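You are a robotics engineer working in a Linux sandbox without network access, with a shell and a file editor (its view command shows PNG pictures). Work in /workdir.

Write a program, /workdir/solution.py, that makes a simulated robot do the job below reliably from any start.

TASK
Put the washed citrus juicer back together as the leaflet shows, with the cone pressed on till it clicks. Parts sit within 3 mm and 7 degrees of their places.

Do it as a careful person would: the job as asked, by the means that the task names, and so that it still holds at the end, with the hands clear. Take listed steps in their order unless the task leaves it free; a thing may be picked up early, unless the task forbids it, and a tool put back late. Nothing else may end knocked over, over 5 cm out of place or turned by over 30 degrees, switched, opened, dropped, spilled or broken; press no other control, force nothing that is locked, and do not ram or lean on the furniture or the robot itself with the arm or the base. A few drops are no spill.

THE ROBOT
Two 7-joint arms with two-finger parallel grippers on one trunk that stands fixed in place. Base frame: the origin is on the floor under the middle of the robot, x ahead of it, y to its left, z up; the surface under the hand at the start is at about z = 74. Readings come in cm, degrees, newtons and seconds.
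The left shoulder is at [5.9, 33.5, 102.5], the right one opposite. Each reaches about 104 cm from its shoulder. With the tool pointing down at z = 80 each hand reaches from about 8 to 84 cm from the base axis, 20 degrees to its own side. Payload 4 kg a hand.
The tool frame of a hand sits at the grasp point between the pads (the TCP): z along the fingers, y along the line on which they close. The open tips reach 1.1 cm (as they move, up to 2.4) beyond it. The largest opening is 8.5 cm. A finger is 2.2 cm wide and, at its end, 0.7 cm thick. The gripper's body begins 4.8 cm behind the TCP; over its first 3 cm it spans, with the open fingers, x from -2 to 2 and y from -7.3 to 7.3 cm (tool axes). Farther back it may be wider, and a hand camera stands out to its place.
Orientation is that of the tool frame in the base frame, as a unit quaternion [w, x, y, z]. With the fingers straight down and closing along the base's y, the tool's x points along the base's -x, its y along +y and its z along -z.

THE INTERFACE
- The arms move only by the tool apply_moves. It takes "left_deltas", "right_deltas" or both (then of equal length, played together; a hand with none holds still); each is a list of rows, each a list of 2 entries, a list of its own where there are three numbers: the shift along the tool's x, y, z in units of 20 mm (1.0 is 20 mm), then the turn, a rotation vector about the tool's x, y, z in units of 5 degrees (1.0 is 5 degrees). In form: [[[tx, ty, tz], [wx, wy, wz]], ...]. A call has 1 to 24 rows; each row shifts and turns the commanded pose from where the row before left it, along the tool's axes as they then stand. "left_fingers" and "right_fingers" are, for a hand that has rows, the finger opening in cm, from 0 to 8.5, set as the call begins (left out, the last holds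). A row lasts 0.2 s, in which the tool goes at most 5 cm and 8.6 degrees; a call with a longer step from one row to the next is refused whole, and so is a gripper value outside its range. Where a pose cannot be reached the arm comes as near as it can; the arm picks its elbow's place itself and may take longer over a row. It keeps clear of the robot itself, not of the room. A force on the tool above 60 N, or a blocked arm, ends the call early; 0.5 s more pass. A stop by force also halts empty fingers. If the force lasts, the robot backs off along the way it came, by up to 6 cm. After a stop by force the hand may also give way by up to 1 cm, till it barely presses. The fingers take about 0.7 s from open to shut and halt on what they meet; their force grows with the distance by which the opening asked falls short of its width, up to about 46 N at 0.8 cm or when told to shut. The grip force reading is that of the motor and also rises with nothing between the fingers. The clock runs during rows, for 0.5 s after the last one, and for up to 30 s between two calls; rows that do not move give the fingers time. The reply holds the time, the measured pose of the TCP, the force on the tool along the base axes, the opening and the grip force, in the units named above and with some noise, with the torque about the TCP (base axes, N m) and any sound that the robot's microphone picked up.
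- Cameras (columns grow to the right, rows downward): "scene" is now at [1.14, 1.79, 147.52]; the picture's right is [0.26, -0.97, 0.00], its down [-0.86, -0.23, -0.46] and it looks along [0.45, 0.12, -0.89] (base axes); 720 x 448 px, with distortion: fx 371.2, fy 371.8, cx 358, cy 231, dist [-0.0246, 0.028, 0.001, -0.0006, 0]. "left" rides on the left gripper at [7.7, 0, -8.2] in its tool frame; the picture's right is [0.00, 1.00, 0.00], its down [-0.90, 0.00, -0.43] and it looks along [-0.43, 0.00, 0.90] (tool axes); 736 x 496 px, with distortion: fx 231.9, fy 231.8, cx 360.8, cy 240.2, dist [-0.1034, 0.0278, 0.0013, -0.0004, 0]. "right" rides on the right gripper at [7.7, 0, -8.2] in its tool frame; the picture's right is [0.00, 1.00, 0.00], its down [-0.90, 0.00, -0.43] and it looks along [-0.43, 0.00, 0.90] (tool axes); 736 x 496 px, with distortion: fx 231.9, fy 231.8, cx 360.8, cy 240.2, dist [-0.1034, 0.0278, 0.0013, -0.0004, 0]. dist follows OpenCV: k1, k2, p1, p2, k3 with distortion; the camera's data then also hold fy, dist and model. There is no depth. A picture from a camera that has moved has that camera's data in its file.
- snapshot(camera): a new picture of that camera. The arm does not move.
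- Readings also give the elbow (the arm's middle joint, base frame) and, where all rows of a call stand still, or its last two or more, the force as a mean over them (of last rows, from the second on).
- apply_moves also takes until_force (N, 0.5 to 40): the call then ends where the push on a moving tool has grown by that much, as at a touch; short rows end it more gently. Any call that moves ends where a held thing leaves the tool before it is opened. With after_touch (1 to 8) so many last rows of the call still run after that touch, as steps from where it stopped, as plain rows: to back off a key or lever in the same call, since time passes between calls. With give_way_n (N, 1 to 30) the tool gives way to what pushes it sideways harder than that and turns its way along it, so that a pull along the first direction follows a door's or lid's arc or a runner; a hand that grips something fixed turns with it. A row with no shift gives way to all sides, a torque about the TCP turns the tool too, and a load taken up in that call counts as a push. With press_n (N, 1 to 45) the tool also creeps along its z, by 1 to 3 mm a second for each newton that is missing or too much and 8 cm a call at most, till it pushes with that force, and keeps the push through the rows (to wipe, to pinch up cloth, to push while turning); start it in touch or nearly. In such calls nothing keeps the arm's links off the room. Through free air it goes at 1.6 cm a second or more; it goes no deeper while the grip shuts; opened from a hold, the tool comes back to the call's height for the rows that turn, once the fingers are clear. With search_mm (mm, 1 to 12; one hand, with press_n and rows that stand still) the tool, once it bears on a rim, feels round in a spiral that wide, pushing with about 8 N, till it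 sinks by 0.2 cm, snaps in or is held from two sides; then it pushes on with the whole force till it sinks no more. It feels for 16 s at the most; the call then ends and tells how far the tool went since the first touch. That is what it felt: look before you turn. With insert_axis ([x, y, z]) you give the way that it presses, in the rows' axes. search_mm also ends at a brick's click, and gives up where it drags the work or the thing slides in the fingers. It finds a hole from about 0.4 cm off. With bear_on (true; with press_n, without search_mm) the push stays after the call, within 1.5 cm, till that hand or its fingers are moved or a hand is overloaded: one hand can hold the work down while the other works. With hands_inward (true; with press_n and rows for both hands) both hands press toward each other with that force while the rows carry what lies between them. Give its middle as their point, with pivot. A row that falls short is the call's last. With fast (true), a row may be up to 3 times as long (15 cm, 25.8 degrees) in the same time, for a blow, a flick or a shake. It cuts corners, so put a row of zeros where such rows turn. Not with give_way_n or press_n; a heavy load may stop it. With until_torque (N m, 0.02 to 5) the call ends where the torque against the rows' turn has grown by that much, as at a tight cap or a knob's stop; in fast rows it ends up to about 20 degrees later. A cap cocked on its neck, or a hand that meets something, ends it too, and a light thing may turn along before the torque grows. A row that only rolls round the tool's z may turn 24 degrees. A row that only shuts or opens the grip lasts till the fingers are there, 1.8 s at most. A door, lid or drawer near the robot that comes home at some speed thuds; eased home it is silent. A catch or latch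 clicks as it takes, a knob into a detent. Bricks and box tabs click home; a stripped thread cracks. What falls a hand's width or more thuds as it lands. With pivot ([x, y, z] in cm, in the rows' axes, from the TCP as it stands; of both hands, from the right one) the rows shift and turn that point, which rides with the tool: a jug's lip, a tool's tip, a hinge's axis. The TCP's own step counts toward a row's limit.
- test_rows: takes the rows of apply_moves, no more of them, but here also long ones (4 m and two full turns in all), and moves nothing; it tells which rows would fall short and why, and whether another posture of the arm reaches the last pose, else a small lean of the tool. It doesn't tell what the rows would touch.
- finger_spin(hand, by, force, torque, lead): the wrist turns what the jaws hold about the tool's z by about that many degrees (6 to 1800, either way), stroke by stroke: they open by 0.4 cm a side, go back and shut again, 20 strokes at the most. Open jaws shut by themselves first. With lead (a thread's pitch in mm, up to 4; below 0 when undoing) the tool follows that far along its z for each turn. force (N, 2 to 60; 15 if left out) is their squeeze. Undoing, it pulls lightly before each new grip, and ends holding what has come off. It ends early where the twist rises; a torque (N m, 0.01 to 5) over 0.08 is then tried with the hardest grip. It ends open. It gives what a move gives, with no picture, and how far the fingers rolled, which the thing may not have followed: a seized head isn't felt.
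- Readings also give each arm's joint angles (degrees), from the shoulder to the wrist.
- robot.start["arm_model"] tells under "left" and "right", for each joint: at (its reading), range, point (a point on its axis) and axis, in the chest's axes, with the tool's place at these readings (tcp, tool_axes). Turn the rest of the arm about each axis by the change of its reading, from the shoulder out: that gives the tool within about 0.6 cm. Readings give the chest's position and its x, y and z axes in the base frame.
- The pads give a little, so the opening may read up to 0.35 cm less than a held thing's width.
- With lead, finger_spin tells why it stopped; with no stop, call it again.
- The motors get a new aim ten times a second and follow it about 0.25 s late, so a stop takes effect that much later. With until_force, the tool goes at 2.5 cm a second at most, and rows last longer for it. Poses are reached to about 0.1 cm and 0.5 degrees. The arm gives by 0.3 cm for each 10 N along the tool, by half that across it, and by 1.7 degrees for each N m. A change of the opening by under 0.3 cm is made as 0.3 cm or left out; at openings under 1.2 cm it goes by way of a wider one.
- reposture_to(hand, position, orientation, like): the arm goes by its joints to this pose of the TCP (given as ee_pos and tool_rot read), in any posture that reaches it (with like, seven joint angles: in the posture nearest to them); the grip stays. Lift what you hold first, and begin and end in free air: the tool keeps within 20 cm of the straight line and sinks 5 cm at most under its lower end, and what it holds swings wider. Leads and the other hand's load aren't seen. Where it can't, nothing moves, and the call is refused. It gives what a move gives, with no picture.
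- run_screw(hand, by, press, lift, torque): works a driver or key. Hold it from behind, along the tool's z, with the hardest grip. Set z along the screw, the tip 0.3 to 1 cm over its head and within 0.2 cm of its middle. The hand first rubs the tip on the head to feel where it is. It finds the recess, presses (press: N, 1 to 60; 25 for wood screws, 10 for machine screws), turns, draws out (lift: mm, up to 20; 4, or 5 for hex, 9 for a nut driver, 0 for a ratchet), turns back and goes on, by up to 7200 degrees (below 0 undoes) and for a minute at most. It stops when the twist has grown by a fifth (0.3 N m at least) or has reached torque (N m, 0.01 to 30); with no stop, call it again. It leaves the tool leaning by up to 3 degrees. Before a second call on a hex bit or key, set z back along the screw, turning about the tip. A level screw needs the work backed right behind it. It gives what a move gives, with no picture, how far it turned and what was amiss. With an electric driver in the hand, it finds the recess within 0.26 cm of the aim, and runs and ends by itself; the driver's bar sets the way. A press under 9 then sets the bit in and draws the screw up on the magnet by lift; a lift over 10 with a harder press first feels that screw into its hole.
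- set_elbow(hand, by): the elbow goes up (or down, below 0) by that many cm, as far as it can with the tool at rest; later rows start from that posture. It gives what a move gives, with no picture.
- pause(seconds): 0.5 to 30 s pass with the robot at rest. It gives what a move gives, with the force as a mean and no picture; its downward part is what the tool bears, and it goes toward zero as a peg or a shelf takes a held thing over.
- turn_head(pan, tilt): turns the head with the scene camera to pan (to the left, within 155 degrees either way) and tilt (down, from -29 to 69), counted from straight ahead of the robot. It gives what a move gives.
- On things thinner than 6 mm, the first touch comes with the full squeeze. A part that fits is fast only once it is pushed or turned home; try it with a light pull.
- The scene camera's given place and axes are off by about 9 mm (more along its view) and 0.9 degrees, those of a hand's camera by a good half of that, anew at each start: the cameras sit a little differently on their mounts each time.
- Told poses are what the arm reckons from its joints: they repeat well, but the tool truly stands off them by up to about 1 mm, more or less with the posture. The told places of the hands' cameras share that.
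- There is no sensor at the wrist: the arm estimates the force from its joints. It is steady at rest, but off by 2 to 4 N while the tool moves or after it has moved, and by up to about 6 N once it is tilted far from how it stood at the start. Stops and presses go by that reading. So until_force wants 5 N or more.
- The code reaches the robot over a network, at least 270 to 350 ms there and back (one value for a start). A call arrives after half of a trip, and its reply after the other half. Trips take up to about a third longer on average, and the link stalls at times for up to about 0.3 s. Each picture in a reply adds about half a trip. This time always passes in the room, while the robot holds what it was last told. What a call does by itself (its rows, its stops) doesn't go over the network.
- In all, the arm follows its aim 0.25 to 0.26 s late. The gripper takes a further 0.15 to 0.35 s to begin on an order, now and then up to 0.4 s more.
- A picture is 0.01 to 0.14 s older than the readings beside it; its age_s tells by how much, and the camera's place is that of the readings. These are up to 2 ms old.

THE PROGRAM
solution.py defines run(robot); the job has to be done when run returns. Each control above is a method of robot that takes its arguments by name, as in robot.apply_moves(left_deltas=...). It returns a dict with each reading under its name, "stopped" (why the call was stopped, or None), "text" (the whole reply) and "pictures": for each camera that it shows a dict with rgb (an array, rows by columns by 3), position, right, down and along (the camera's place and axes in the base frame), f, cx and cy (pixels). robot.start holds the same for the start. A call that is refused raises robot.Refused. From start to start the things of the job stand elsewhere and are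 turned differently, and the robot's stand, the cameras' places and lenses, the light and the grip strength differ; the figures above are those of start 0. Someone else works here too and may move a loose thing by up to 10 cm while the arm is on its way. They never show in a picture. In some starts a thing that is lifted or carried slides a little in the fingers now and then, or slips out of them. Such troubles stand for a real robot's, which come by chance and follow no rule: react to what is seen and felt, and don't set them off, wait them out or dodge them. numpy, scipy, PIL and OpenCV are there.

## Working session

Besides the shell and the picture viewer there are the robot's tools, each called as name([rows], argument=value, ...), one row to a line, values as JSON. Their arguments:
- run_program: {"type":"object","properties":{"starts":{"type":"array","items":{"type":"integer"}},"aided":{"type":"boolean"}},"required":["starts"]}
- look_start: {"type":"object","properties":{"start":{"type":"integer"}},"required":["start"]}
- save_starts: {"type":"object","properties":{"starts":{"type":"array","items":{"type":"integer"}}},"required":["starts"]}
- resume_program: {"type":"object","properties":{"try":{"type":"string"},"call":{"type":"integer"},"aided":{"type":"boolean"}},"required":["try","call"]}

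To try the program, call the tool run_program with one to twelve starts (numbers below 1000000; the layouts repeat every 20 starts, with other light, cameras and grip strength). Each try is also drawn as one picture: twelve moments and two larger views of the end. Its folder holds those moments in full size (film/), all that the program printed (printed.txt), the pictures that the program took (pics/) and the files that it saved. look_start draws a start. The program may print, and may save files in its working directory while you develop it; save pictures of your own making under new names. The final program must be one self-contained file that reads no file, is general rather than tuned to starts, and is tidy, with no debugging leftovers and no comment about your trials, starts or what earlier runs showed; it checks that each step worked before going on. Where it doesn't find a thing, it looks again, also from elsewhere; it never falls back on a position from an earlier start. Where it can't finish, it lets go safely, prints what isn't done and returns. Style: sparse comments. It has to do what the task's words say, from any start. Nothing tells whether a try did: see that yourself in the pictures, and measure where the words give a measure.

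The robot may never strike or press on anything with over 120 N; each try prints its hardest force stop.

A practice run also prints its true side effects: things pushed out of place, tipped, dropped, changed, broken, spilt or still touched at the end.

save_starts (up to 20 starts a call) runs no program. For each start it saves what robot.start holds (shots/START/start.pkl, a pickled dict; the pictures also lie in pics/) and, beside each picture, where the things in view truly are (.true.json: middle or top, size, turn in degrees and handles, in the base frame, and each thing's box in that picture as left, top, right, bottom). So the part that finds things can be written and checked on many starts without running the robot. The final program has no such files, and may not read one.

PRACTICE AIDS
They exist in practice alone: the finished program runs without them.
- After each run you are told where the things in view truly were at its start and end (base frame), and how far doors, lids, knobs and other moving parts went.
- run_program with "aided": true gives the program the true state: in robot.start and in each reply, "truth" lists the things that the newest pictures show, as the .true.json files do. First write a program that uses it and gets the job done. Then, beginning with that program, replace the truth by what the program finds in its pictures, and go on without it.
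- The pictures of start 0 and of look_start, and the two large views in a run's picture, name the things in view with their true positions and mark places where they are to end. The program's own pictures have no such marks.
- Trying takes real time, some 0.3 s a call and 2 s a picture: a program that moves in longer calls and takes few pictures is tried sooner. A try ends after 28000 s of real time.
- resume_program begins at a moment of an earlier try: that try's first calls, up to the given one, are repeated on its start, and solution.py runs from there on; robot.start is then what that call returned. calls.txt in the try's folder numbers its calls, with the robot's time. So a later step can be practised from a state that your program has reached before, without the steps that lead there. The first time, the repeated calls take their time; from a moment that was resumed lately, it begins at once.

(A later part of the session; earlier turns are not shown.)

```bash
cd /workdir && cat work/src/h_job.py
```

```text
# ---------------------------------------------------------------- the job

ORDER = ["spindle", "jug", "strainer", "cone", "cover"]
GUIDES = {"spindle": "base", "jug": "base", "strainer": "base", "cone": "strainer", "cover": "strainer"}
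PLAY = {"jug": 0.2, "strainer": 0.2, "cover": 0.26}
SLIDES = {"spindle": (4.5, [0.15, 0.05, 0.4, 0.5, 0.7, 0.5])}   # it can slide far, but hangs straight
CLEARANCE = 1.8
CLICK = 0.15


class Job:
    def __init__(self, robot):
        self.robot = robot
        self.arm = Arm(robot, "left")
        self.bench = Bench()
        self.hand_camera, self.head_camera = (Camera(robot.start["pictures"][k]) for k in ("left", "scene"))
        self.name = None
        self.held = None
        self.taken = None
        self.clicked = False

    # ---- getting about

    def travel(self, over, fingers=None, z=0.0):
        """Goes to a pose above the given one, high enough to pass over everything."""
        arm = self.arm
        centres, radii = hand_spheres(arm.read("opening") if fingers is None else fingers)
        if arm.holding:
            load = self.held(body(self.name))
            centres, radii = np.vstack([centres, load]), np.r_[radii, np.zeros(len(load))]
        hang = max(np.max(radii - centres @ R[2]) for R in frames_between(arm.aim.R, over.R, 4))
        floor = self.bench.top(self.name if arm.holding else None) + CLEARANCE + hang
        arm.rise(floor)
        arm.move(Pose([*over.p[:2], max(floor, z)], over.R), 2.5 if arm.holding else 4.0, fingers)

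    def look(self):
        picture = self.robot.snapshot(camera="left")["pictures"]["left"]
        return View(picture, self.hand_camera, self.arm.pose.p, self.arm.read("opening"))

    def overview(self):
        return View(self.robot.snapshot(camera="scene")["pictures"]["scene"], self.head_camera)

    # ---- finding things

    def level_of(self, name):
        return TABLE + (PARTS[name].seat if name in self.bench.stacked else 0.4 * (name == "spindle"))

    def standing(self, name, pose):
        return pose.tilt < 4 and abs(pose.p[2] - self.level_of(name)) < (0.25 if name == "spindle" else 0.5)

    def track(self, name, view, reach):
        """Refines a standing part's pose. One view can only confirm that of a stray part."""
        known = self.bench.poses[name]
        spread = [0.6, 0.6, 0.1, 0.7, 0.7, 4 * (name == "jug")]
        pose, (share,) = fit(SHAPES[name], known, [view], spread, reach, floor=hidden_below(name, known))
        note("   track", name, share, err(name, pose))  #DEV
        if self.standing(name, known):
            return pose if share > PARTS[name].proof else None
        return known if share > 0.75 * PARTS[name].proof and length(pose.p - known.p) < 0.9 else None

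    def spot(self, name, view):
        """A part's pose, if the view shows it near where it was or plainly elsewhere."""
        known = self.bench.poses.get(name)
        if known and not self.standing(name, known):
            return self.track(name, view, (8, 4, 2.5, 1.5))
        for score, pose in sightings(name, view, self.level_of(name), known):
            near = known is not None and length((pose.p - known.p)[:2]) < 4
            if score > (0.2 if near else 0.55):
                note("   spot", name, score, err(name, pose))  #DEV
                return pose
        return None

    def refresh(self, view):
        for name in ORDER:
            known = self.bench.poses.get(name)
            if name not in self.bench.stacked + [self.name] and (not known or length(known.p - view.hand.p) < 36):
                if pose := self.spot(name, view):
                    self.bench.put(name, pose)

    def hunt(self, name, place):
        """Looks at a place from four sides for a part that stands or lies there."""
        bench, views = self.bench, []
        height = max(TABLE + 22, bench.stack_top() + PARTS[name].height + 6)
        for roll in (60, 140, 220, 300):
            yaw = heading(np.r_[place, 0] - SHOULDER) + roll
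            with suppress(Stuck):
                self.travel(Pose(within_reach(np.r_[place, height] - 2 * level(yaw)), pointing(yaw)), z=height)
                views.append(self.look())
        upright = sorted((found for view in views for found in sightings(name, view, self.level_of(name))),
                         key=lambda found: -found[0])
        if name in bench.stacked or len(views) < 2:
            return [pose for score, pose in upright[:1] if score > 0.5]
        on_top = [bench.seat(name, handle_heading(view, bench.seat(name).p)).shifted(0.4 * k * UP)
                  for k, view in enumerate(views)]
        return confirmed(name, views, [pose for _, pose in upright[:3]] + on_top + lumps(name, views, place))

    def guesses(self, name):
        """Poses that a part may have: the last one seen, then what other views suggest."""
        known = self.bench.poses.get(name)
        if known:
            yield known
            note("HUNT", name)  #DEV
            yield from self.hunt(name, known.p[:2])
        note("SEARCH", name)  #DEV
        self.travel(REST, z=REST.p[2])
        for _, pose in sightings(name, self.overview(), self.level_of(name))[:2]:
            yield pose
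        for place in [(42, 12), (42, 38), (42, -10)]:
            yield from self.hunt(name, place)

    def survey(self):
        other = Arm(self.robot, "right")
        other.rise(PARKED[2])
        other.move(Pose(PARKED, other.aim.R))
        self.arm.straighten()
        view = self.overview()
        for name in PARTS:
            for _, pose in sightings(name, view, self.level_of(name))[:1]:
                note("survey", name, _, err(name, pose))  #DEV
                self.bench.put(name, pose)
        for guess in self.guesses("base"):
            self.bench.put("base", guess)
            with suppress(Stuck):
                if self.calibrate() or self.calibrate():
                    self.bench.mark_patch()
                    return
        raise Unfinished("the motor base was not found")

    def calibrate(self):
        """Looks at the base from four sides to learn how the hand camera sits on its mount."""
        views = []
        for roll, back, height in [(40, 1, 16), (130, 4, 13), (220, -3, 18), (300, 2, 14)]:
            known = self.bench.poses["base"]
            yaw = heading(known.p - SHOULDER) + roll
            self.travel(Pose(known.p + back * level(yaw), pointing(yaw)), z=TABLE + height)
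            views.append(self.look())
            pose = self.spot("base", views[-1])
            if pose is None:
                return False
            self.bench.put("base", pose)
            if len(views) > 1 and length(pose.p - known.p) > 2.5:
                note("MOVED base")  #DEV
                return False
        pose, shares = fit(SHAPES["base"], pose, views, [1, 1, 0, 0, 0, 0], (16, 10, 6, 3, 1.5, 1.5), calibrate=True)
        note("calibrated", self.hand_camera.mount, shares, err("base", pose))  #DEV
        np.save("mount.npy", self.hand_camera.mount)  #DEV
        if min(shares) < 0.5:
            self.hand_camera.mount[:] = 0
            return False
        self.hand_camera.slack = 0.15
        self.bench.put("base", pose)
        for view in views:
            self.refresh(view)
        return True

    # ---- taking a part

    def reach_for(self, name):
        """Brings the open hand down around a part. Gives None if it is not there, False if it has to be redone."""
        arm, bench = self.arm, self.bench
        self.travel(*bench.plan_grip(name, arm.aim), TABLE + 21)
        view = self.look()
        pose = self.spot(name, view)
        if pose is None:
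            return None
        bench.put(name, pose)
        self.refresh(view)
        grip, _ = bench.plan_grip(name, arm.aim)
        self.travel(grip, z=arm.aim.p[2])
        if arm.move(grip.shifted(6 * UP), step=2.0, touch=10):
            return False
        closer = self.track(name, self.look(), (12, 6, 3, 1.5))
        if closer is None or length(closer.p - pose.p) > 1.5:
            return False
        bench.put(name, closer)
        grip = grip.shifted(closer.p - pose.p)
        touched = any(arm.move(grip.shifted(height * UP), step=1.0, touch=8) for height in (4.5, 0))
        if touched and arm.pose.p[2] > grip.p[2] + 0.6:
            note("TOUCHED", name, arm.pose.p - grip.p)  #DEV
            bench.failed.append(grip)
            return False
        last = self.track(name, self.look(), (6, 3, 1.5))
        return bool(last and length(last.p - closer.p) < 0.7)

    def pick(self, name):
        arm, bench, part = self.arm, self.bench, PARTS[name]
        for guess in self.guesses(name):
            bench.put(name, guess)
            for _ in range(3):
                there = self.reach_for(name)
                if there is not False:
                    break
                note("AGAIN", name)  #DEV
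            if there:
                break
        else:
            raise Unfinished(f"the {name} was not found")
        opening = arm.read("opening")
        arm.set_fingers(0)
        note("   shut", name, arm.read("opening"))  #DEV
        if abs(arm.read("opening") - part.width) > 0.25:
            bench.failed.append(arm.pose)
            arm.set_fingers(opening)
            raise Missed(f"the {name} did not lie right between the fingers")
        arm.holding, self.taken = part.width, arm.pose
        self.held = arm.pose.inverse() @ bench.poses[name]
        self.held.p[1] -= self.held(part.pinch * UP)[1] + part.offset
        if name == "spindle" and bench.holder is None:
            bench.holder = bench.poses[name].p

    def let_go(self):
        self.arm.set_fingers(PARTS[self.name].width + 1.4)

    def put_back(self):
        """Sets the held part down where it was taken from."""
        self.travel(self.taken)
        self.arm.move(self.taken.shifted(-UP), step=0.5, touch=7)
        self.let_go()

    def measure_held(self, view):
        """Finds how the part lies in the fingers, allowing for a slide. Tells whether it was recognised."""
        pieces, pose = SHAPES[self.name], view.hand @ self.held
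        pads = view.hand @ Pose([0, 0, PARTS[self.name].depth])
        firm, (share,) = fit(pieces, pose, [view], [0.12, 0.04, 0.12, 0.5, 0.7, 0.5], frame=pads)
        farthest, spread = SLIDES.get(self.name, (2.5, [0.3, 0.05, 0.4, 0.7, 3.0, 0.7]))
        slides = [fit(pieces, pose.shifted(-drop * UP), [view], spread, (12, 6, 3, 1.5), pads)
                  for drop in np.arange(-0.6, farthest, 0.6)]
        slid, (other,) = max(slides, key=lambda slide: slide[1])
        note("   held", self.name, share, err(self.name, firm), other, err(self.name, slid), "prior", err(self.name, pose))  #DEV
        recognised = max(share, other) > PARTS[self.name].proof
        if recognised:
            self.held = view.hand.inverse() @ (slid if other > share + 0.1 else firm)
        return recognised

    # ---- putting it on the stack

    def find_stack(self, view):
        """Places the stack by the piece that guides the held part, if it is where it was."""
        guide = GUIDES[self.name]
        known = self.bench.poses[guide]
        pieces = SHAPES[guide] if self.name in ("spindle", "cone") else SHAPES[guide][:1]
        if self.name == "strainer":
            pieces = pieces + [("dark", points + PARTS["spindle"].seat * UP) for _, points in SHAPES["spindle"][1:]]
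        pose, (share,) = fit(pieces, known, [view], [0.4, 0.4, 0.03, 0, 0, 0], (10, 6, 3, 1.5))
        note("   stack", guide, share, err(guide, pose), "shift", pose.p - known.p)  #DEV
        if share > 0.45 and length(pose.p - known.p) < 1.0:
            self.bench.put(guide, pose)
            return True
        return False

    def line_up(self):
        """Carries the part over the stack and returns the hand's pose that seats it."""
        bench, name = self.bench, self.name
        mark = "strainer" if "strainer" in bench.stacked else "base"
        for guess in self.guesses(mark):
            bench.put(mark, guess)
            for _ in range(2):
                yaw = bench.plan_yaw(name, self.held, self.arm.aim)
                goal = bench.seat(name, yaw) @ self.held.inverse()
                self.travel(goal.shifted(PARTS[name].peek * level(heading(goal(self.held.p) - goal(LENS.p)))))
                view = self.look()
                self.measure_held(view)
                if name != "jug":   # the base shows through the jug
                    view.hide((view.hand @ self.held)(body(name)))
                if self.find_stack(view):
                    return bench.seat(name, yaw) @ self.held.inverse()
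                pose = self.spot(mark, view)
                if pose is None:
                    break
                note("MOVED stack")  #DEV
                bench.put(mark, pose)
        raise Unfinished("the juicer was not found again")

    def excess(self):
        """How far above its seat the held part is."""
        return (self.arm.pose @ self.held).p[2] - TABLE - PARTS[self.name].seat

    def seated(self):
        """The strainer, held by its rim, can tip in the fingers, so the hand's height alone does not tell."""
        if abs(self.excess()) < 0.35 and self.name != "strainer":
            return True
        self.arm.send([STILL])
        return self.measure_held(self.look()) and abs(self.excess()) < 0.4

    def sink(self, goal):
        """Lowers the held part onto the stack till it bears on something."""
        arm, part = self.arm, PARTS[self.name]
        entry = self.bench.stack_top() + 0.3 - TABLE - part.seat
        stops = [h for h in (2.4, 1.9, 1.2, 0.5) if h < entry - 0.4 and part.radius > 5]
        touched = arm.lower(goal, self.held.p, [entry + 0.45, entry, *stops, -0.9])
        note("   sink", touched, self.excess(), (arm.pose.p - goal.p)[:2], arm.read("wrist_force"))  #DEV
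        if not touched or self.excess() > entry + 0.5:
            raise Missed(f"the {self.name} did not meet the stack where it should")

    def twist(self, angle, **options):
        """Turns the held part about the vertical while pressing it down."""
        arm, count = self.arm, int(abs(angle) / 3) + 2
        arm.press([[[0, 0, 0], (arm.pose.R[2] * angle / count / 5).tolist()]] * count,
                  pivot=self.held.p.tolist(), **options)
        note("   twist", angle, self.excess(), swing_twist(arm.pose.R)[1], str(arm.state["stopped"])[:40])  #DEV

    def key_spindle(self):
        """Turns the hexagon till it drops in and bears, then back to the middle of its play."""
        cylinders, axis = self.bench.cylinders("spindle"), self.bench.poses["base"].p
        way = min((1, -1), key=lambda w: self.bench.effort(self.arm.aim.turned(66 * w * UP, axis), 2, cylinders, False))
        first, sunk = self.arm.pose, max(self.excess() - 0.4, 0.4)
        for _ in range(6):
            self.twist(way * 24, press_n=10, until_torque=0.15)
            if self.excess() < sunk or angle_between(self.arm.pose, first) > 62:
                break
        self.twist(-5 * way, press_n=14)
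        if 0.3 < self.excess() < sunk:
            self.twist(-3 * way, press_n=18)
            self.twist(3 * way, press_n=18)

    def place(self, name):
        arm = self.arm
        goal = self.line_up()
        arm.sounds = ""
        self.sink(goal)
        if name == "spindle":
            self.key_spindle()
        seated = self.seated()
        if not seated and name != "strainer" and self.excess() > 0:
            arm.press([STILL] * 2, press_n=9, search_mm=4)
            note("FEEL", name, self.excess(), str(arm.state["stopped"])[25:90])  #DEV
            if name == "spindle":
                self.key_spindle()
            seated = self.seated()
        if not seated:
            raise Missed(f"the {name} did not go down to its seat")
        self.bench.put(name, self.bench.seat(name, heading((arm.pose @ self.held).R[:, 0])))
        self.let_go()
        if name == "cover":
            self.centre_cover()

    def centre_cover(self):
        """Takes the knob again and slides the cover within its play, if it does not sit right over the cone."""
        arm, grip = self.arm, self.arm.pose
        for _ in range(2):
            self.travel(grip)
            view = self.look()
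            (cover, share), (cone, other) = (self.fit_on_stack(name, view) for name in ("cover", "cone"))
            error = (cover.p - cone.p) * (1, 1, 0)
            if share < 0.6 or other < 0.3 or not 0.15 < length(error) < 0.5 or arm.lower(grip, np.zeros(3), [2, 1, 0]):
                return
            note("SLIDE cover", error)  #DEV
            arm.set_fingers(0)
            grip = grip.shifted(-error)
            for _ in range(2):
                arm.move(arm.aim.shifted((grip.p - arm.pose.p) * (1, 1, 0)), step=0.1)
            self.let_go()

    def fit_on_stack(self, name, view, give=0.0):
        """Fits a part near its seat; with give it may also be raised and tilted.
        The cover's clear dome blends with the strainer's rim, so its knob alone tells its place."""
        seat = self.bench.poses[name]
        spread = [0.3, 0.3, give, 7 * give, 7 * give, 4 * (name == "jug")]
        pieces = SHAPES[name][:1] if name == "cover" and not give else SHAPES[name]
        pose, (share,) = fit(pieces, seat, [view], spread, (10, 6, 3, 1.5) if give else (6, 3, 1.5),
                             floor=hidden_below(name, seat))
        note("   on stack" if not give else "   loose", name, share, err(name, pose))  #DEV
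        return pose, share

    def off_axis(self, name, pose, view):
        """Notes where a part sits relative to the spindle's axis, and tells how far from it that is."""
        bench = self.bench
        centre = "cone" if "cone" in bench.stacked else "spindle"
        found, share = self.fit_on_stack(centre, view)
        bench.put(centre, found if share > 0.3 else pose)
        bench.poses[name] = pose
        note("   off", name, (pose.p - bench.poses[centre].p)[:2])  #DEV
        return length((pose.p - bench.poses[centre].p)[:2])

    def check(self, name, leeway):
        """Looks whether the part that was let go sits in its place, if in doubt also from aside."""
        bench, seat, proof = self.bench, self.bench.poses[name], PARTS[name].proof
        yaw = heading(seat.p - SHOULDER) + 120
        for over in (self.arm.aim, Pose(seat.p + 4 * level(yaw), pointing(yaw))):
            self.travel(over)
            view = self.look()
            (pose, share), (loose, better) = self.fit_on_stack(name, view), self.fit_on_stack(name, view, 0.3)
            if better > max(share + 0.12, proof) and loose.p[2] > seat.p[2] + 0.3 + leeway:
                bench.put(name, loose)
                raise Missed(f"the {name} sits too high")
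            if share > proof and (name not in PLAY or self.off_axis(name, pose, view) < PLAY[name] + leeway):
                note("check", name)  #DEV
                bench.stacked.append(name)
                bench.put(name, pose)
                return
            note("DOUBT", name)  #DEV
        raise Missed(f"the {name} is not seen in its place")

    def push_tip(self):
        """Pushes on the cone's tip with shut fingers, harder and harder till it clicks."""
        arm, bench = self.arm, self.bench
        tip = np.r_[bench.poses["cone"].p[:2], bench.stack_top() + finger_reach(0)]
        hand = Pose(tip, pointing(heading(tip - SHOULDER) + 180))
        self.travel(hand, 0)
        if arm.move(hand.shifted(-0.9 * UP), step=0.4, touch=7) and abs(arm.pose.p[2] - tip[2]) < 0.6:
            idle = arm.read("wrist_force")[2] - 2
            for _ in range(12):
                push = arm.read("wrist_force")[2] - idle
                if "snap" in arm.sounds or push > 50 or arm.pose.p[2] < tip[2] - 1:
                    break
                drift = (arm.pose.p - tip) * (1, 1, 0)
                goal = arm.aim.shifted(-0.6 * drift - UP * np.clip((54 - push) / 25, 0.15, 0.35))
                rows, arm.aim = arm.rows_to(goal, 0.12), goal
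                if arm.send(rows):
                    break
                note("   press", arm.pose.p - tip, arm.read("wrist_force"), arm.sounds)  #DEV
        arm.move(hand.shifted(2 * UP), step=1.0)
        return "snap" in arm.sounds

    def press_cone(self):
        self.clicked = self.push_tip()
        if not self.clicked:
            note("NO CLICK")  #DEV
            for pose in self.hunt("strainer", self.bench.poses["strainer"].p[:2]):
                self.bench.put("strainer", pose)
            self.clicked = self.push_tip()
        if not self.clicked:
            raise Unfinished("the cone did not click")
        self.bench.poses["cone"].p[2] -= CLICK

    def expect_fallen(self, name):
        """Takes a part that has left the fingers to be right below them, on the table or on the stack."""
        bench, place = self.bench, (self.arm.pose @ self.held).p[:2]
        over_stack = length(place - bench.poses["base"].p[:2]) < PARTS["base"].radius + PARTS[name].radius - 1
        bench.put(name, Pose([*place, bench.stack_top() if over_stack else self.level_of(name)]))
        self.arm.take(self.robot.pause(seconds=2))

    def add(self, name):
        self.name, self.bench.failed = name, []
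        reason, leeway, tries = "", 0.0, 0
        for _ in range(10):
            try:
                if self.arm.holding and tries >= 2:
                    note("REGRIP", name)  #DEV
                    self.put_back()
                if not self.arm.holding:
                    tries = 0
                    self.pick(name)
                tries += 1
                self.place(name)
                return self.check(name, leeway)
            except Dropped:
                reason = f"the {name} slipped from the fingers"
                note("DROPPED", name, self.arm.pose.p, self.arm.sounds)  #DEV
                self.expect_fallen(name)
            except Missed as miss:
                reason, leeway = str(miss), min(leeway + 0.035, 0.1)
                note("MISSED", name, reason)  #DEV
                if isinstance(miss, Stuck):
                    self.bench.failed.append(miss.goal)
                    self.arm.straighten()
        raise Unfinished(reason)

    def withdraw(self):
        """Sets down what is still held and moves the hand clear."""
        if self.arm.holding:
            with suppress(Missed, self.robot.Refused):
                self.put_back()
        with suppress(Missed, self.robot.Refused):
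            self.travel(REST, z=REST.p[2])


def run(robot):
    job = Job(robot)
    try:
        job.survey()
        for name in ORDER:
            job.add(name)
            if name == "cone":
                job.press_cone()
    except (Missed, Unfinished, robot.Refused) as reason:
        print(f"Stopped: {reason}.")
    job.withdraw()
    left = [name for name in ORDER if name not in job.bench.stacked]
    if left:
        print("Not in place:", ", ".join(left) + ".")
    if not job.clicked:
        print("The cone is not pressed home.")
```

```bash
cd /workdir && sed -n 1,400p solution.py
```

```text
"""Assembles the citrus juicer with the left arm. Units: cm, degrees, newtons."""
from contextlib import suppress
from dataclasses import dataclass
from functools import cache, cached_property
from itertools import product

import cv2
import numpy as np
from scipy.ndimage import gaussian_filter1d, label, map_coordinates
from scipy.optimize import least_squares
from scipy.spatial import ConvexHull
from scipy.spatial.transform import Rotation

TABLE = 74.0
UP = np.array([0.0, 0.0, 1.0])
DOWN = np.diag([-1.0, 1.0, -1.0])


# ---------------------------------------------------------------- geometry

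def turn(vector):
    return Rotation.from_rotvec(np.asarray(vector, float), degrees=True).as_matrix()


def turn_vector(matrix):
    return Rotation.from_matrix(matrix).as_rotvec(degrees=True)


def pointing(yaw, lean=0.0):
    """Fingers down, hand camera looking along yaw; the wrist leans that way too."""
    return turn(yaw * UP) @ turn([0, lean, 0]) @ DOWN


def heading(v):
    return np.degrees(np.arctan2(v[1], v[0]))


def level(yaw):
    return np.array([np.cos(np.radians(yaw)), np.sin(np.radians(yaw)), 0.0])


def wrap(angle):
    return (angle + 180) % 360 - 180


def length(v):
    return np.linalg.norm(v, axis=-1)


class Pose:
    def __init__(self, p=(0, 0, 0), R=None):
        self.p = np.array(p, float)
        self.R = np.eye(3) if R is None else R

    def __call__(self, points):
        return np.asarray(points, float) @ self.R.T + self.p

    def __matmul__(self, other):
        return Pose(self(other.p), self.R @ other.R)

    def inverse(self):
        return Pose(-self.R.T @ self.p, self.R.T)

    def shifted(self, by):
        return Pose(self.p + by, self.R)

    def turned(self, vector, about):
        R = turn(vector)
        return Pose(about + R @ (self.p - about), R @ self.R)

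    @property
    def axis(self):
        return self.R[:, 2]

    @property
    def tilt(self):
        return np.degrees(np.arccos(np.clip(self.R[2, 2], -1, 1)))


def angle_between(a, b):
    return np.degrees(np.arccos(np.clip((np.sum(a.R * b.R) - 1) / 2, -1, 1)))


def rings(*profile, n=72):
    a = np.arange(n) * 2 * np.pi / n
    return np.vstack([np.c_[r * np.cos(a), r * np.sin(a), np.full(n, h)] for r, h in profile])


def rod(radius, *ends):
    ball = rings(*[(np.cos(a), np.sin(a)) for a in np.linspace(-1.35, 1.35, 7)], n=16)
    return np.vstack([radius * ball + (x, 0, h) for x, h in ends])


def finger_reach(opening):
    return 2.4 - 1.3 * (opening / 8.5) ** 2.3


def finger_blocks(opening):
    """Corner points of convex blocks that cover the gripper, in the tool frame."""
    y, z = opening / 2, finger_reach(opening)
    sides = [(1.1, [(y, z), (y + 0.7, z), (y, z - 4), (y + 1.3, z - 4)]),
             (1.9, [(y, z - 4.6), (y + 2.5, z - 4.5), (0, -9), (6, -9)]),
             (1.9, [(0, -6.3), (3.7, -6.3), (0, -9), (3.7, -9)])]
    return [np.array([(x, s * b, c) for x in (-half, half) for b, c in corners])
            for s in (-1, 1) for half, corners in sides]


# ---------------------------------------------------------------- pictures

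LENS = Pose([7.7, 0, -8.2], turn([0, -25.5, 0]) @ turn([0, 0, 90]))


class Camera:
    """What is learnt about a camera: its colour balance and how it sits on its mount."""

    def __init__(self, picture):
        self.mount = np.zeros(6)
        self.slack = 0.8
        self.grey = np.ones(3)
        view = View(picture, self)
        x, y = np.mgrid[28:58, -25:42]
        uv = view.project(np.c_[x.ravel(), y.ravel(), np.full(x.size, TABLE)])
        column, row = uv[view.sees(uv)].astype(int).T
        self.grey = np.median(view.rgb[row, column], axis=0)


class View:
    def __init__(self, picture, camera, tcp=None, opening=0.0):
        self.camera = camera
        self.rgb = (np.asarray(picture["rgb"]) / camera.grey).astype(np.float32)
        axes = np.array([picture[k] for k in ("right", "down", "along")], float).T
        self.told = Pose(picture["position"], Rotation.from_matrix(axes).as_matrix())
        self.focal = np.array([picture["f"], picture.get("fy", picture["f"])])
        self.centre = np.array([picture["cx"], picture["cy"]])
        self.dist = np.array(picture.get("dist", [0] * 5), float)
        self.hidden = np.zeros(self.rgb.shape[:2], np.uint8)
        if tcp is not None:
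            self.hand = Pose(tcp, self.told.R @ LENS.R.T)
            self.told = self.hand @ LENS
            for block in finger_blocks(opening):
                self.hide(self.hand(block))

    def pose(self, mount=None):
        mount = self.camera.mount if mount is None else mount
        return self.told @ Pose(mount[:3], turn(mount[3:]))

    def project(self, points, mount=None):
        q = self.pose(mount).inverse()(points)
        depth = np.maximum(q[..., 2], 0.2 * length(q))
        x, y = q[..., 0] / depth, q[..., 1] / depth
        k1, k2, p1, p2, k3 = self.dist
        r2 = x * x + y * y
        g = 1 + r2 * (k1 + r2 * (k2 + r2 * k3))
        return self.centre + self.focal * np.stack([x * g + 2 * p1 * x * y + p2 * (r2 + 2 * x * x),
                                                    y * g + 2 * p2 * x * y + p1 * (r2 + 2 * y * y)], -1)

    def hide(self, points):
        hull = cv2.convexHull(np.round(self.project(points)).astype(np.int32))
        cv2.fillConvexPoly(self.hidden, hull, 1)
        cv2.polylines(self.hidden, [hull], True, 1, 5)

    def sees(self, uv):
        size = np.array(self.hidden.shape[::-1])
        inside = np.all((uv > 3) & (uv < size - 4), axis=-1)
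        at = np.clip(np.round(uv), 0, size - 1).astype(int)
        return inside & (self.hidden[at[..., 1], at[..., 0]] == 0)

    # Channels whose steps mark the parts' edges.
    @cached_property
    def light(self):
        return self.rgb.mean(axis=2)

    @cached_property
    def dark(self):
        return -np.sqrt(self.light)

    @cached_property
    def red(self):
        return self.rgb[..., 0] - self.rgb[..., 2]

    @cached_property
    def either(self):
        return np.array([2 * self.red, self.light])

    @cached_property
    def glint(self):
        return 3 * self.light

    @cached_property
    def shade(self):
        return -self.glint

    @cached_property
    def gap(self):
        return -self.red


# ---------------------------------------------------------------- fitting outlines

def outline(view, pose, points, count=100):
    """Points along the silhouette of a convex piece, with their pixels and outward normals."""
    uv = view.project(pose(points))
    hull = cv2.convexHull(uv.astype(np.float32), returnPoints=False).ravel()
    after = np.roll(hull, -1)
    sides = uv[after] - uv[hull]
    ends = np.cumsum(length(sides))
    along = np.linspace(0, ends[-1], int(np.clip(ends[-1] / 2.5, 12, count)), endpoint=False)
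    k = np.searchsorted(ends, along, side="right")
    back = ((ends[k] - along) / length(sides[k]))[:, None]
    normals = sides[k][:, ::-1] * (1, -1) / length(sides[k])[:, None]
    samples = points[hull[k]] * back + points[after[k]] * (1 - back)
    return samples, view.project(pose(samples)), normals, uv[hull].astype(np.float32)


def nearest_steps(image, uv, normals, reach):
    """Distance along each normal to where the image falls most steeply, and whether it does.
    In an image of several layers a change either way counts."""
    t = np.arange(-reach - 1.5, reach + 1.6, 0.5)
    line = uv[:, None] + t[:, None] * normals[:, None]
    across = normals[:, None, ::-1] * (1, -1)
    values = [sum(map_coordinates(layer, (line + s * across).T[::-1], order=1, mode="nearest").T
                  for s in (-1, 0, 1)) / 3 for layer in image.reshape(-1, *image.shape[-2:])]
    fall = -2 * gaussian_filter1d(values, 1.2, axis=2, order=1, mode="nearest")
    fall = fall[0] if len(fall) == 1 else np.linalg.norm(fall, axis=0)
    a, b, c = fall[:, :-2], fall[:, 1:-1], fall[:, 2:]
    peaks = b * ((b > a) & (b >= c)) * np.exp(-0.5 * (t[1:-1] / reach) ** 2)
    k = (np.arange(len(uv)), peaks.argmax(axis=1))
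    bend = np.minimum(a[k] - 2 * b[k] + c[k], -1e-9)
    return t[1:-1][k[1]] + np.clip(0.25 * (a[k] - c[k]) / bend, -0.5, 0.5), (peaks[k] > 0) & (b[k] > 0.03)


def match_edges(view, pieces, pose, reach, floor):
    """Pairs the part's visible outline points with edges in the picture."""
    lines = [outline(view, pose, points) for _, points in pieces]
    found = [(np.zeros((0, 3)), np.zeros((0, 2)), np.zeros((0, 2)), np.zeros(0, bool), np.zeros(0, str))]
    for (channel, _), (samples, uv, normals, hull) in zip(pieces, lines):
        keep = view.sees(uv) & (pose(samples)[:, 2] > floor)
        for (other, _), (*_, cover) in zip(pieces, lines):
            if other == channel in ("dark", "red") and cover is not hull:
                keep &= [cv2.pointPolygonTest(cover, tuple(q), True) < -0.5 for q in uv]
        if keep.any():
            offset, real = nearest_steps(getattr(view, channel), uv[keep], normals[keep], reach)
            edges = uv[keep] + offset[:, None] * normals[keep]
            found.append((samples[keep], edges, normals[keep], real, np.full(len(real), channel)))
    return [np.concatenate(column) for column in zip(*found)]


def share_found(hits, channels):
    """The share of the outline that lies on edges; no channel outweighs the others by its length."""
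    _, index, counts = np.unique(channels, return_inverse=True, return_counts=True)
    weights = np.minimum(30 / counts, 1)[index]
    return hits @ weights / max(weights.sum(), 25)


def fit(pieces, pose, views, spread, reach=(6, 3, 1.5), frame=None, floor=0.0, calibrate=False):
    """Moves a pose onto the edges seen in the views. spread is its prior spread (shift, turn)
    in the axes and about the origin of frame. Returns it with each view's share of edge found."""
    frame = frame or Pose(pose.p)
    spread = np.r_[spread, [0.6] * 6 if calibrate else []]
    free = np.flatnonzero(spread)
    mount = views[0].camera.mount

    def unpack(x):
        full = np.zeros(len(spread))
        full[free] = x * spread[free]
        moved = pose.turned(frame.R @ full[3:6], frame.p).shifted(frame.R @ full[:3])
        return moved, full[6:] if calibrate else None

    def errors(moved, trial):
        return [((view.project(moved(samples), trial) - edges) * normals).sum(axis=1)
                for view, (samples, edges, normals, *_) in zip(views, matches)]

    def residuals(x):
        e = np.concatenate([e[m[3]] for e, m in zip(errors(*unpack(x)), matches)]) / (0.25 * width)
        return np.r_[0.5 * np.sign(e) * np.sqrt(np.log1p(e * e)), x]

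    x = np.zeros(len(free))
    if calibrate:
        x[-6:] = mount / spread[-6:]
    for width in reach:
        matches = [match_edges(view, pieces, unpack(x)[0], width, floor) for view in views]
        if len(free):
            x = least_squares(residuals, x, method="lm", max_nfev=15 * len(free), ftol=1e-4).x
        if calibrate:
            mount[:] = unpack(x)[1]
    shares = [share_found(m[3] & (abs(e) < 0.8), m[4]) for e, m in zip(errors(*unpack(x)), matches)]
    return unpack(x)[0], shares


# ---------------------------------------------------------------- the parts

@dataclass
class Part:
    radius: float
    height: float
    proof: float            # the share of its outline that has to be found to trust a pose
    seat: float = 0.0       # its underside above the table, when in place
    pinch: float = 0.0      # how high up the pads take it
    offset: float = 0.0     # how far from its axis
    depth: float = 0.0      # how far beyond the TCP
    lowest: float = 0.0     # how far down the finger tips may go
    width: float = 0.0      # the opening when it is held
    opening: float = 0.0    # the opening to come down with
    lean: int = 0           # how far the hand may lean from its axis
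    peek: float = 0.0       # how far aside it is held for the camera to see the stack


PARTS = {
    "base": Part(7.2, 7.8, 0.5),
    "spindle": Part(0.9, 8.8, 0.4, 6.2, 4.1, 0.0, 0.9, 1.8, 1.67, 4.0, 90, 2.0),
    "jug": Part(7.0, 6.8, 0.28, 6.2, 4.4, 0.0, 1.2, 0.7, 3.04, 4.6, 20, 7.0),
    "strainer": Part(7.05, 3.0, 0.5, 12.0, 2.3, 6.85, 1.75, 1.65, 0.4, 2.5, 0, 7.0),
    "cone": Part(2.85, 5.2, 0.5, 12.8, 1.2, 0.0, 1.2, 0.25, 5.58, 7.3, 70, 4.0),
    "cover": Part(6.6, 7.7, 0.42, 13.4, 6.9, 0.0, 1.2, 5.9, 2.38, 5.0, 20, 7.0),
}

# A part's frame stands at the middle of its underside; the jug's x points along its handle.
SHAPES = {
    "base": [("light", rings((7.0, 7.0), (7.14, 4.05))), ("dark", rings((1.11, 7.8), (1.11, 6.3), n=24))],
    "spindle": [("dark", rings((0.37, 0.06), (0.54, 0.25), (0.55, 1.8), n=24)),
                ("dark", rings((0.8, 1.8), (0.8, 6.5), n=24)),
                ("dark", rings((0.53, 6.5), (0.53, 8.47), (0.38, 8.8), n=24))],
    "jug": [("glint", rings((6.82, 6.8))), ("shade", rings((6.52, 6.8))), ("glint", rings((6.13, 0.45))),
            ("glint", rings((1.54, 5.58), n=24)), ("shade", rings((1.23, 5.58), n=24)),
            ("red", rod(0.59, (7.2, 5.9), (9.3, 5.85))), ("red", rod(0.59, (9.9, 5.2), (9.9, 2.4))),
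            ("red", rod(0.59, (7.2, 1.65), (9.35, 1.8)))],
    "strainer": [("red", rings((7.03, 3.0), (6.96, 0.9), (5.75, 0))), ("gap", rings((1.01, 0.36), n=24))],
    "cone": [("either", rings((2.74, 0), (2.83, 0.4), (2.83, 1), (2.72, 2), (2.39, 3), (1.95, 3.8), (1.42, 4.5),
                              (0.83, 5), (0.3, 5.2), n=36))],
    "cover": [("red", rings((1.03, 5.7), (1.2, 7.56), (1.11, 7.72), n=24)),
              ("glint", rings((6.32, 0), (6.6, 2), (6.46, 3.5), (5.95, 4.5), (5.21, 5.4)))],
}
HANDLE_AND_SPOUT = [(9.0, 0, 0), (-6.8, 0, 0)]

# What surrounds an upright part's axis: (colour, height, inner radius, outer radius, share wanted).
LOOKS = {
    "base": [("bright", 6.6, 3.0, 6.6, 0.95), ("dull", 7.4, 0, 0.7, 0.9), ("dull", 7.0, 8.5, 10, 0.4)],
    "spindle": [("wood", 1.6, 1.5, 2.7, 0.8), ("grey", 1.6, 4.8, 5.8, 0.95)],
    "jug": [("rim", 6.8, 6.5, 6.85, 0.8), ("orange", 4.5, 7.5, 11, 0.012), ("grey", 3.0, 0, 6.0, 0.7)],
    "strainer": [("orange", 2.4, 5.6, 6.8, 0.98), ("orange", 0.4, 3.0, 5.0, 0.3), ("other", 3.0, 7.6, 9.0, 0.95)],
    "cone": [("cream", 2.0, 0, 2.6, 0.98), ("grey", 2.0, 3.8, 4.8, 0.9)],
    "cover": [("peach", 7.0, 0, 1.1, 0.98), ("grey", 6.5, 2.3, 4.5, 0.98)],
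}

# For finding a stray part: (colour, core points, their depth under its surface, most tilt, share of outline wanted).
CORES = {
    "spindle": ("black", np.outer([4.4, 0.4, 1.4, 2.4, 3.4, 5.4, 6.4, 7.4, 8.4], UP), 0.8, 180, 0.62),
    "jug": ("orange", np.array([(9.9, 0, 3.8), (9.7, 0, 5.4), (9.7, 0, 2.2), (8.5, 0, 5.9), (8.5, 0, 1.7),
                                (7.3, 0, 5.9), (7.3, 0, 1.7)]), 0.6, 40, 0.42),
    "strainer": ("orange", rings((6.6, 1.8), n=20), 1.2, 60, 0.6),
    "cone": ("cream", np.vstack([2 * UP, 4 * UP, rings((1.8, 1), (1.4, 2.8), n=6)]), 1.0, 180, 0.7),
    "cover": ("peach", np.outer([6.8, 6.3, 7.3], UP), 1.1, 35, 0.42),
}


@cache
def body(name):
    return np.vstack([points[::3] for _, points in SHAPES[name]])


def middle(name):
    return PARTS[name].height / 2 * UP


def colour_mask(rgb, colour):
    r, g, b = np.moveaxis(rgb, -1, 0)
    warm, light, yellow = (r - b) / (r + 0.15), rgb.mean(axis=-1), g / (r + 1e-3)
    if colour == "rim":
        return np.clip((light - cv2.GaussianBlur(light, (0, 0), 1.5)) / 0.02, -1, 1) * (warm < 0.3)
    if colour == "black":
        return (light < 0.6 * cv2.morphologyEx(light, cv2.MORPH_CLOSE, np.ones((25, 25)))) & (warm < 0.2)
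    orange = (warm > 0.48) & (yellow > 0.33) & (yellow < 0.66)
    bright = (light > 1.15) & (warm > -0.04) & (warm < 0.4)
    return {"orange": orange, "other": ~orange, "bright": bright, "dull": ~bright,
            "peach": (warm > 0.28) & (yellow > 0.33) & (yellow < 0.8),
            "wood": (warm > 0.28) & (yellow > 0.66) & (yellow < 0.88),
            "cream": (warm > 0.11) & (warm < 0.36) & (yellow > 0.84) & (light > 0.55),
            "grey": (warm < 0.11) & (light > 0.35) & (light < 1.9)}[colour]


def candidates(name, view, z):
    """Places where an upright part with its underside at z may stand, with scores, the best first."""
    cell = 0.25
    x, y = np.mgrid[12:80:cell, -42:66:cell]
    smooth = cv2.GaussianBlur(view.rgb, (0, 0), 0.7)
    score = np.ones(x.shape)
    for colour, height, inner, outer, wanted in LOOKS[name]:
        uv = view.project(np.stack([x, y, np.full(x.shape, z + height)], -1)).astype(np.float32)
        seen = view.sees(uv).astype(np.float32)
        mask = colour_mask(cv2.remap(smooth, uv, None, cv2.INTER_LINEAR), colour) * seen
        n = int(outer / cell)
        radius = cell * np.hypot(*np.mgrid[-n:n + 1, -n:n + 1])
        ring = ((radius >= inner) & (radius <= outer)).astype(np.float32)
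        hits, area = (cv2.filter2D(m, -1, ring / ring.sum(), borderType=cv2.BORDER_CONSTANT) for m in (mask, seen))
        share = hits / np.maximum(area, 0.6) / wanted
        score *= np.clip(share, 0, 1) * (1 + 0.01 * np.clip(share, 0, 2))
    found = []
    while len(found) < 4 and score.max() > 0.3:
        k = np.unravel_index(score.argmax(), score.shape)
        found.append((score[k], np.array([x[k], y[k], z])))
```

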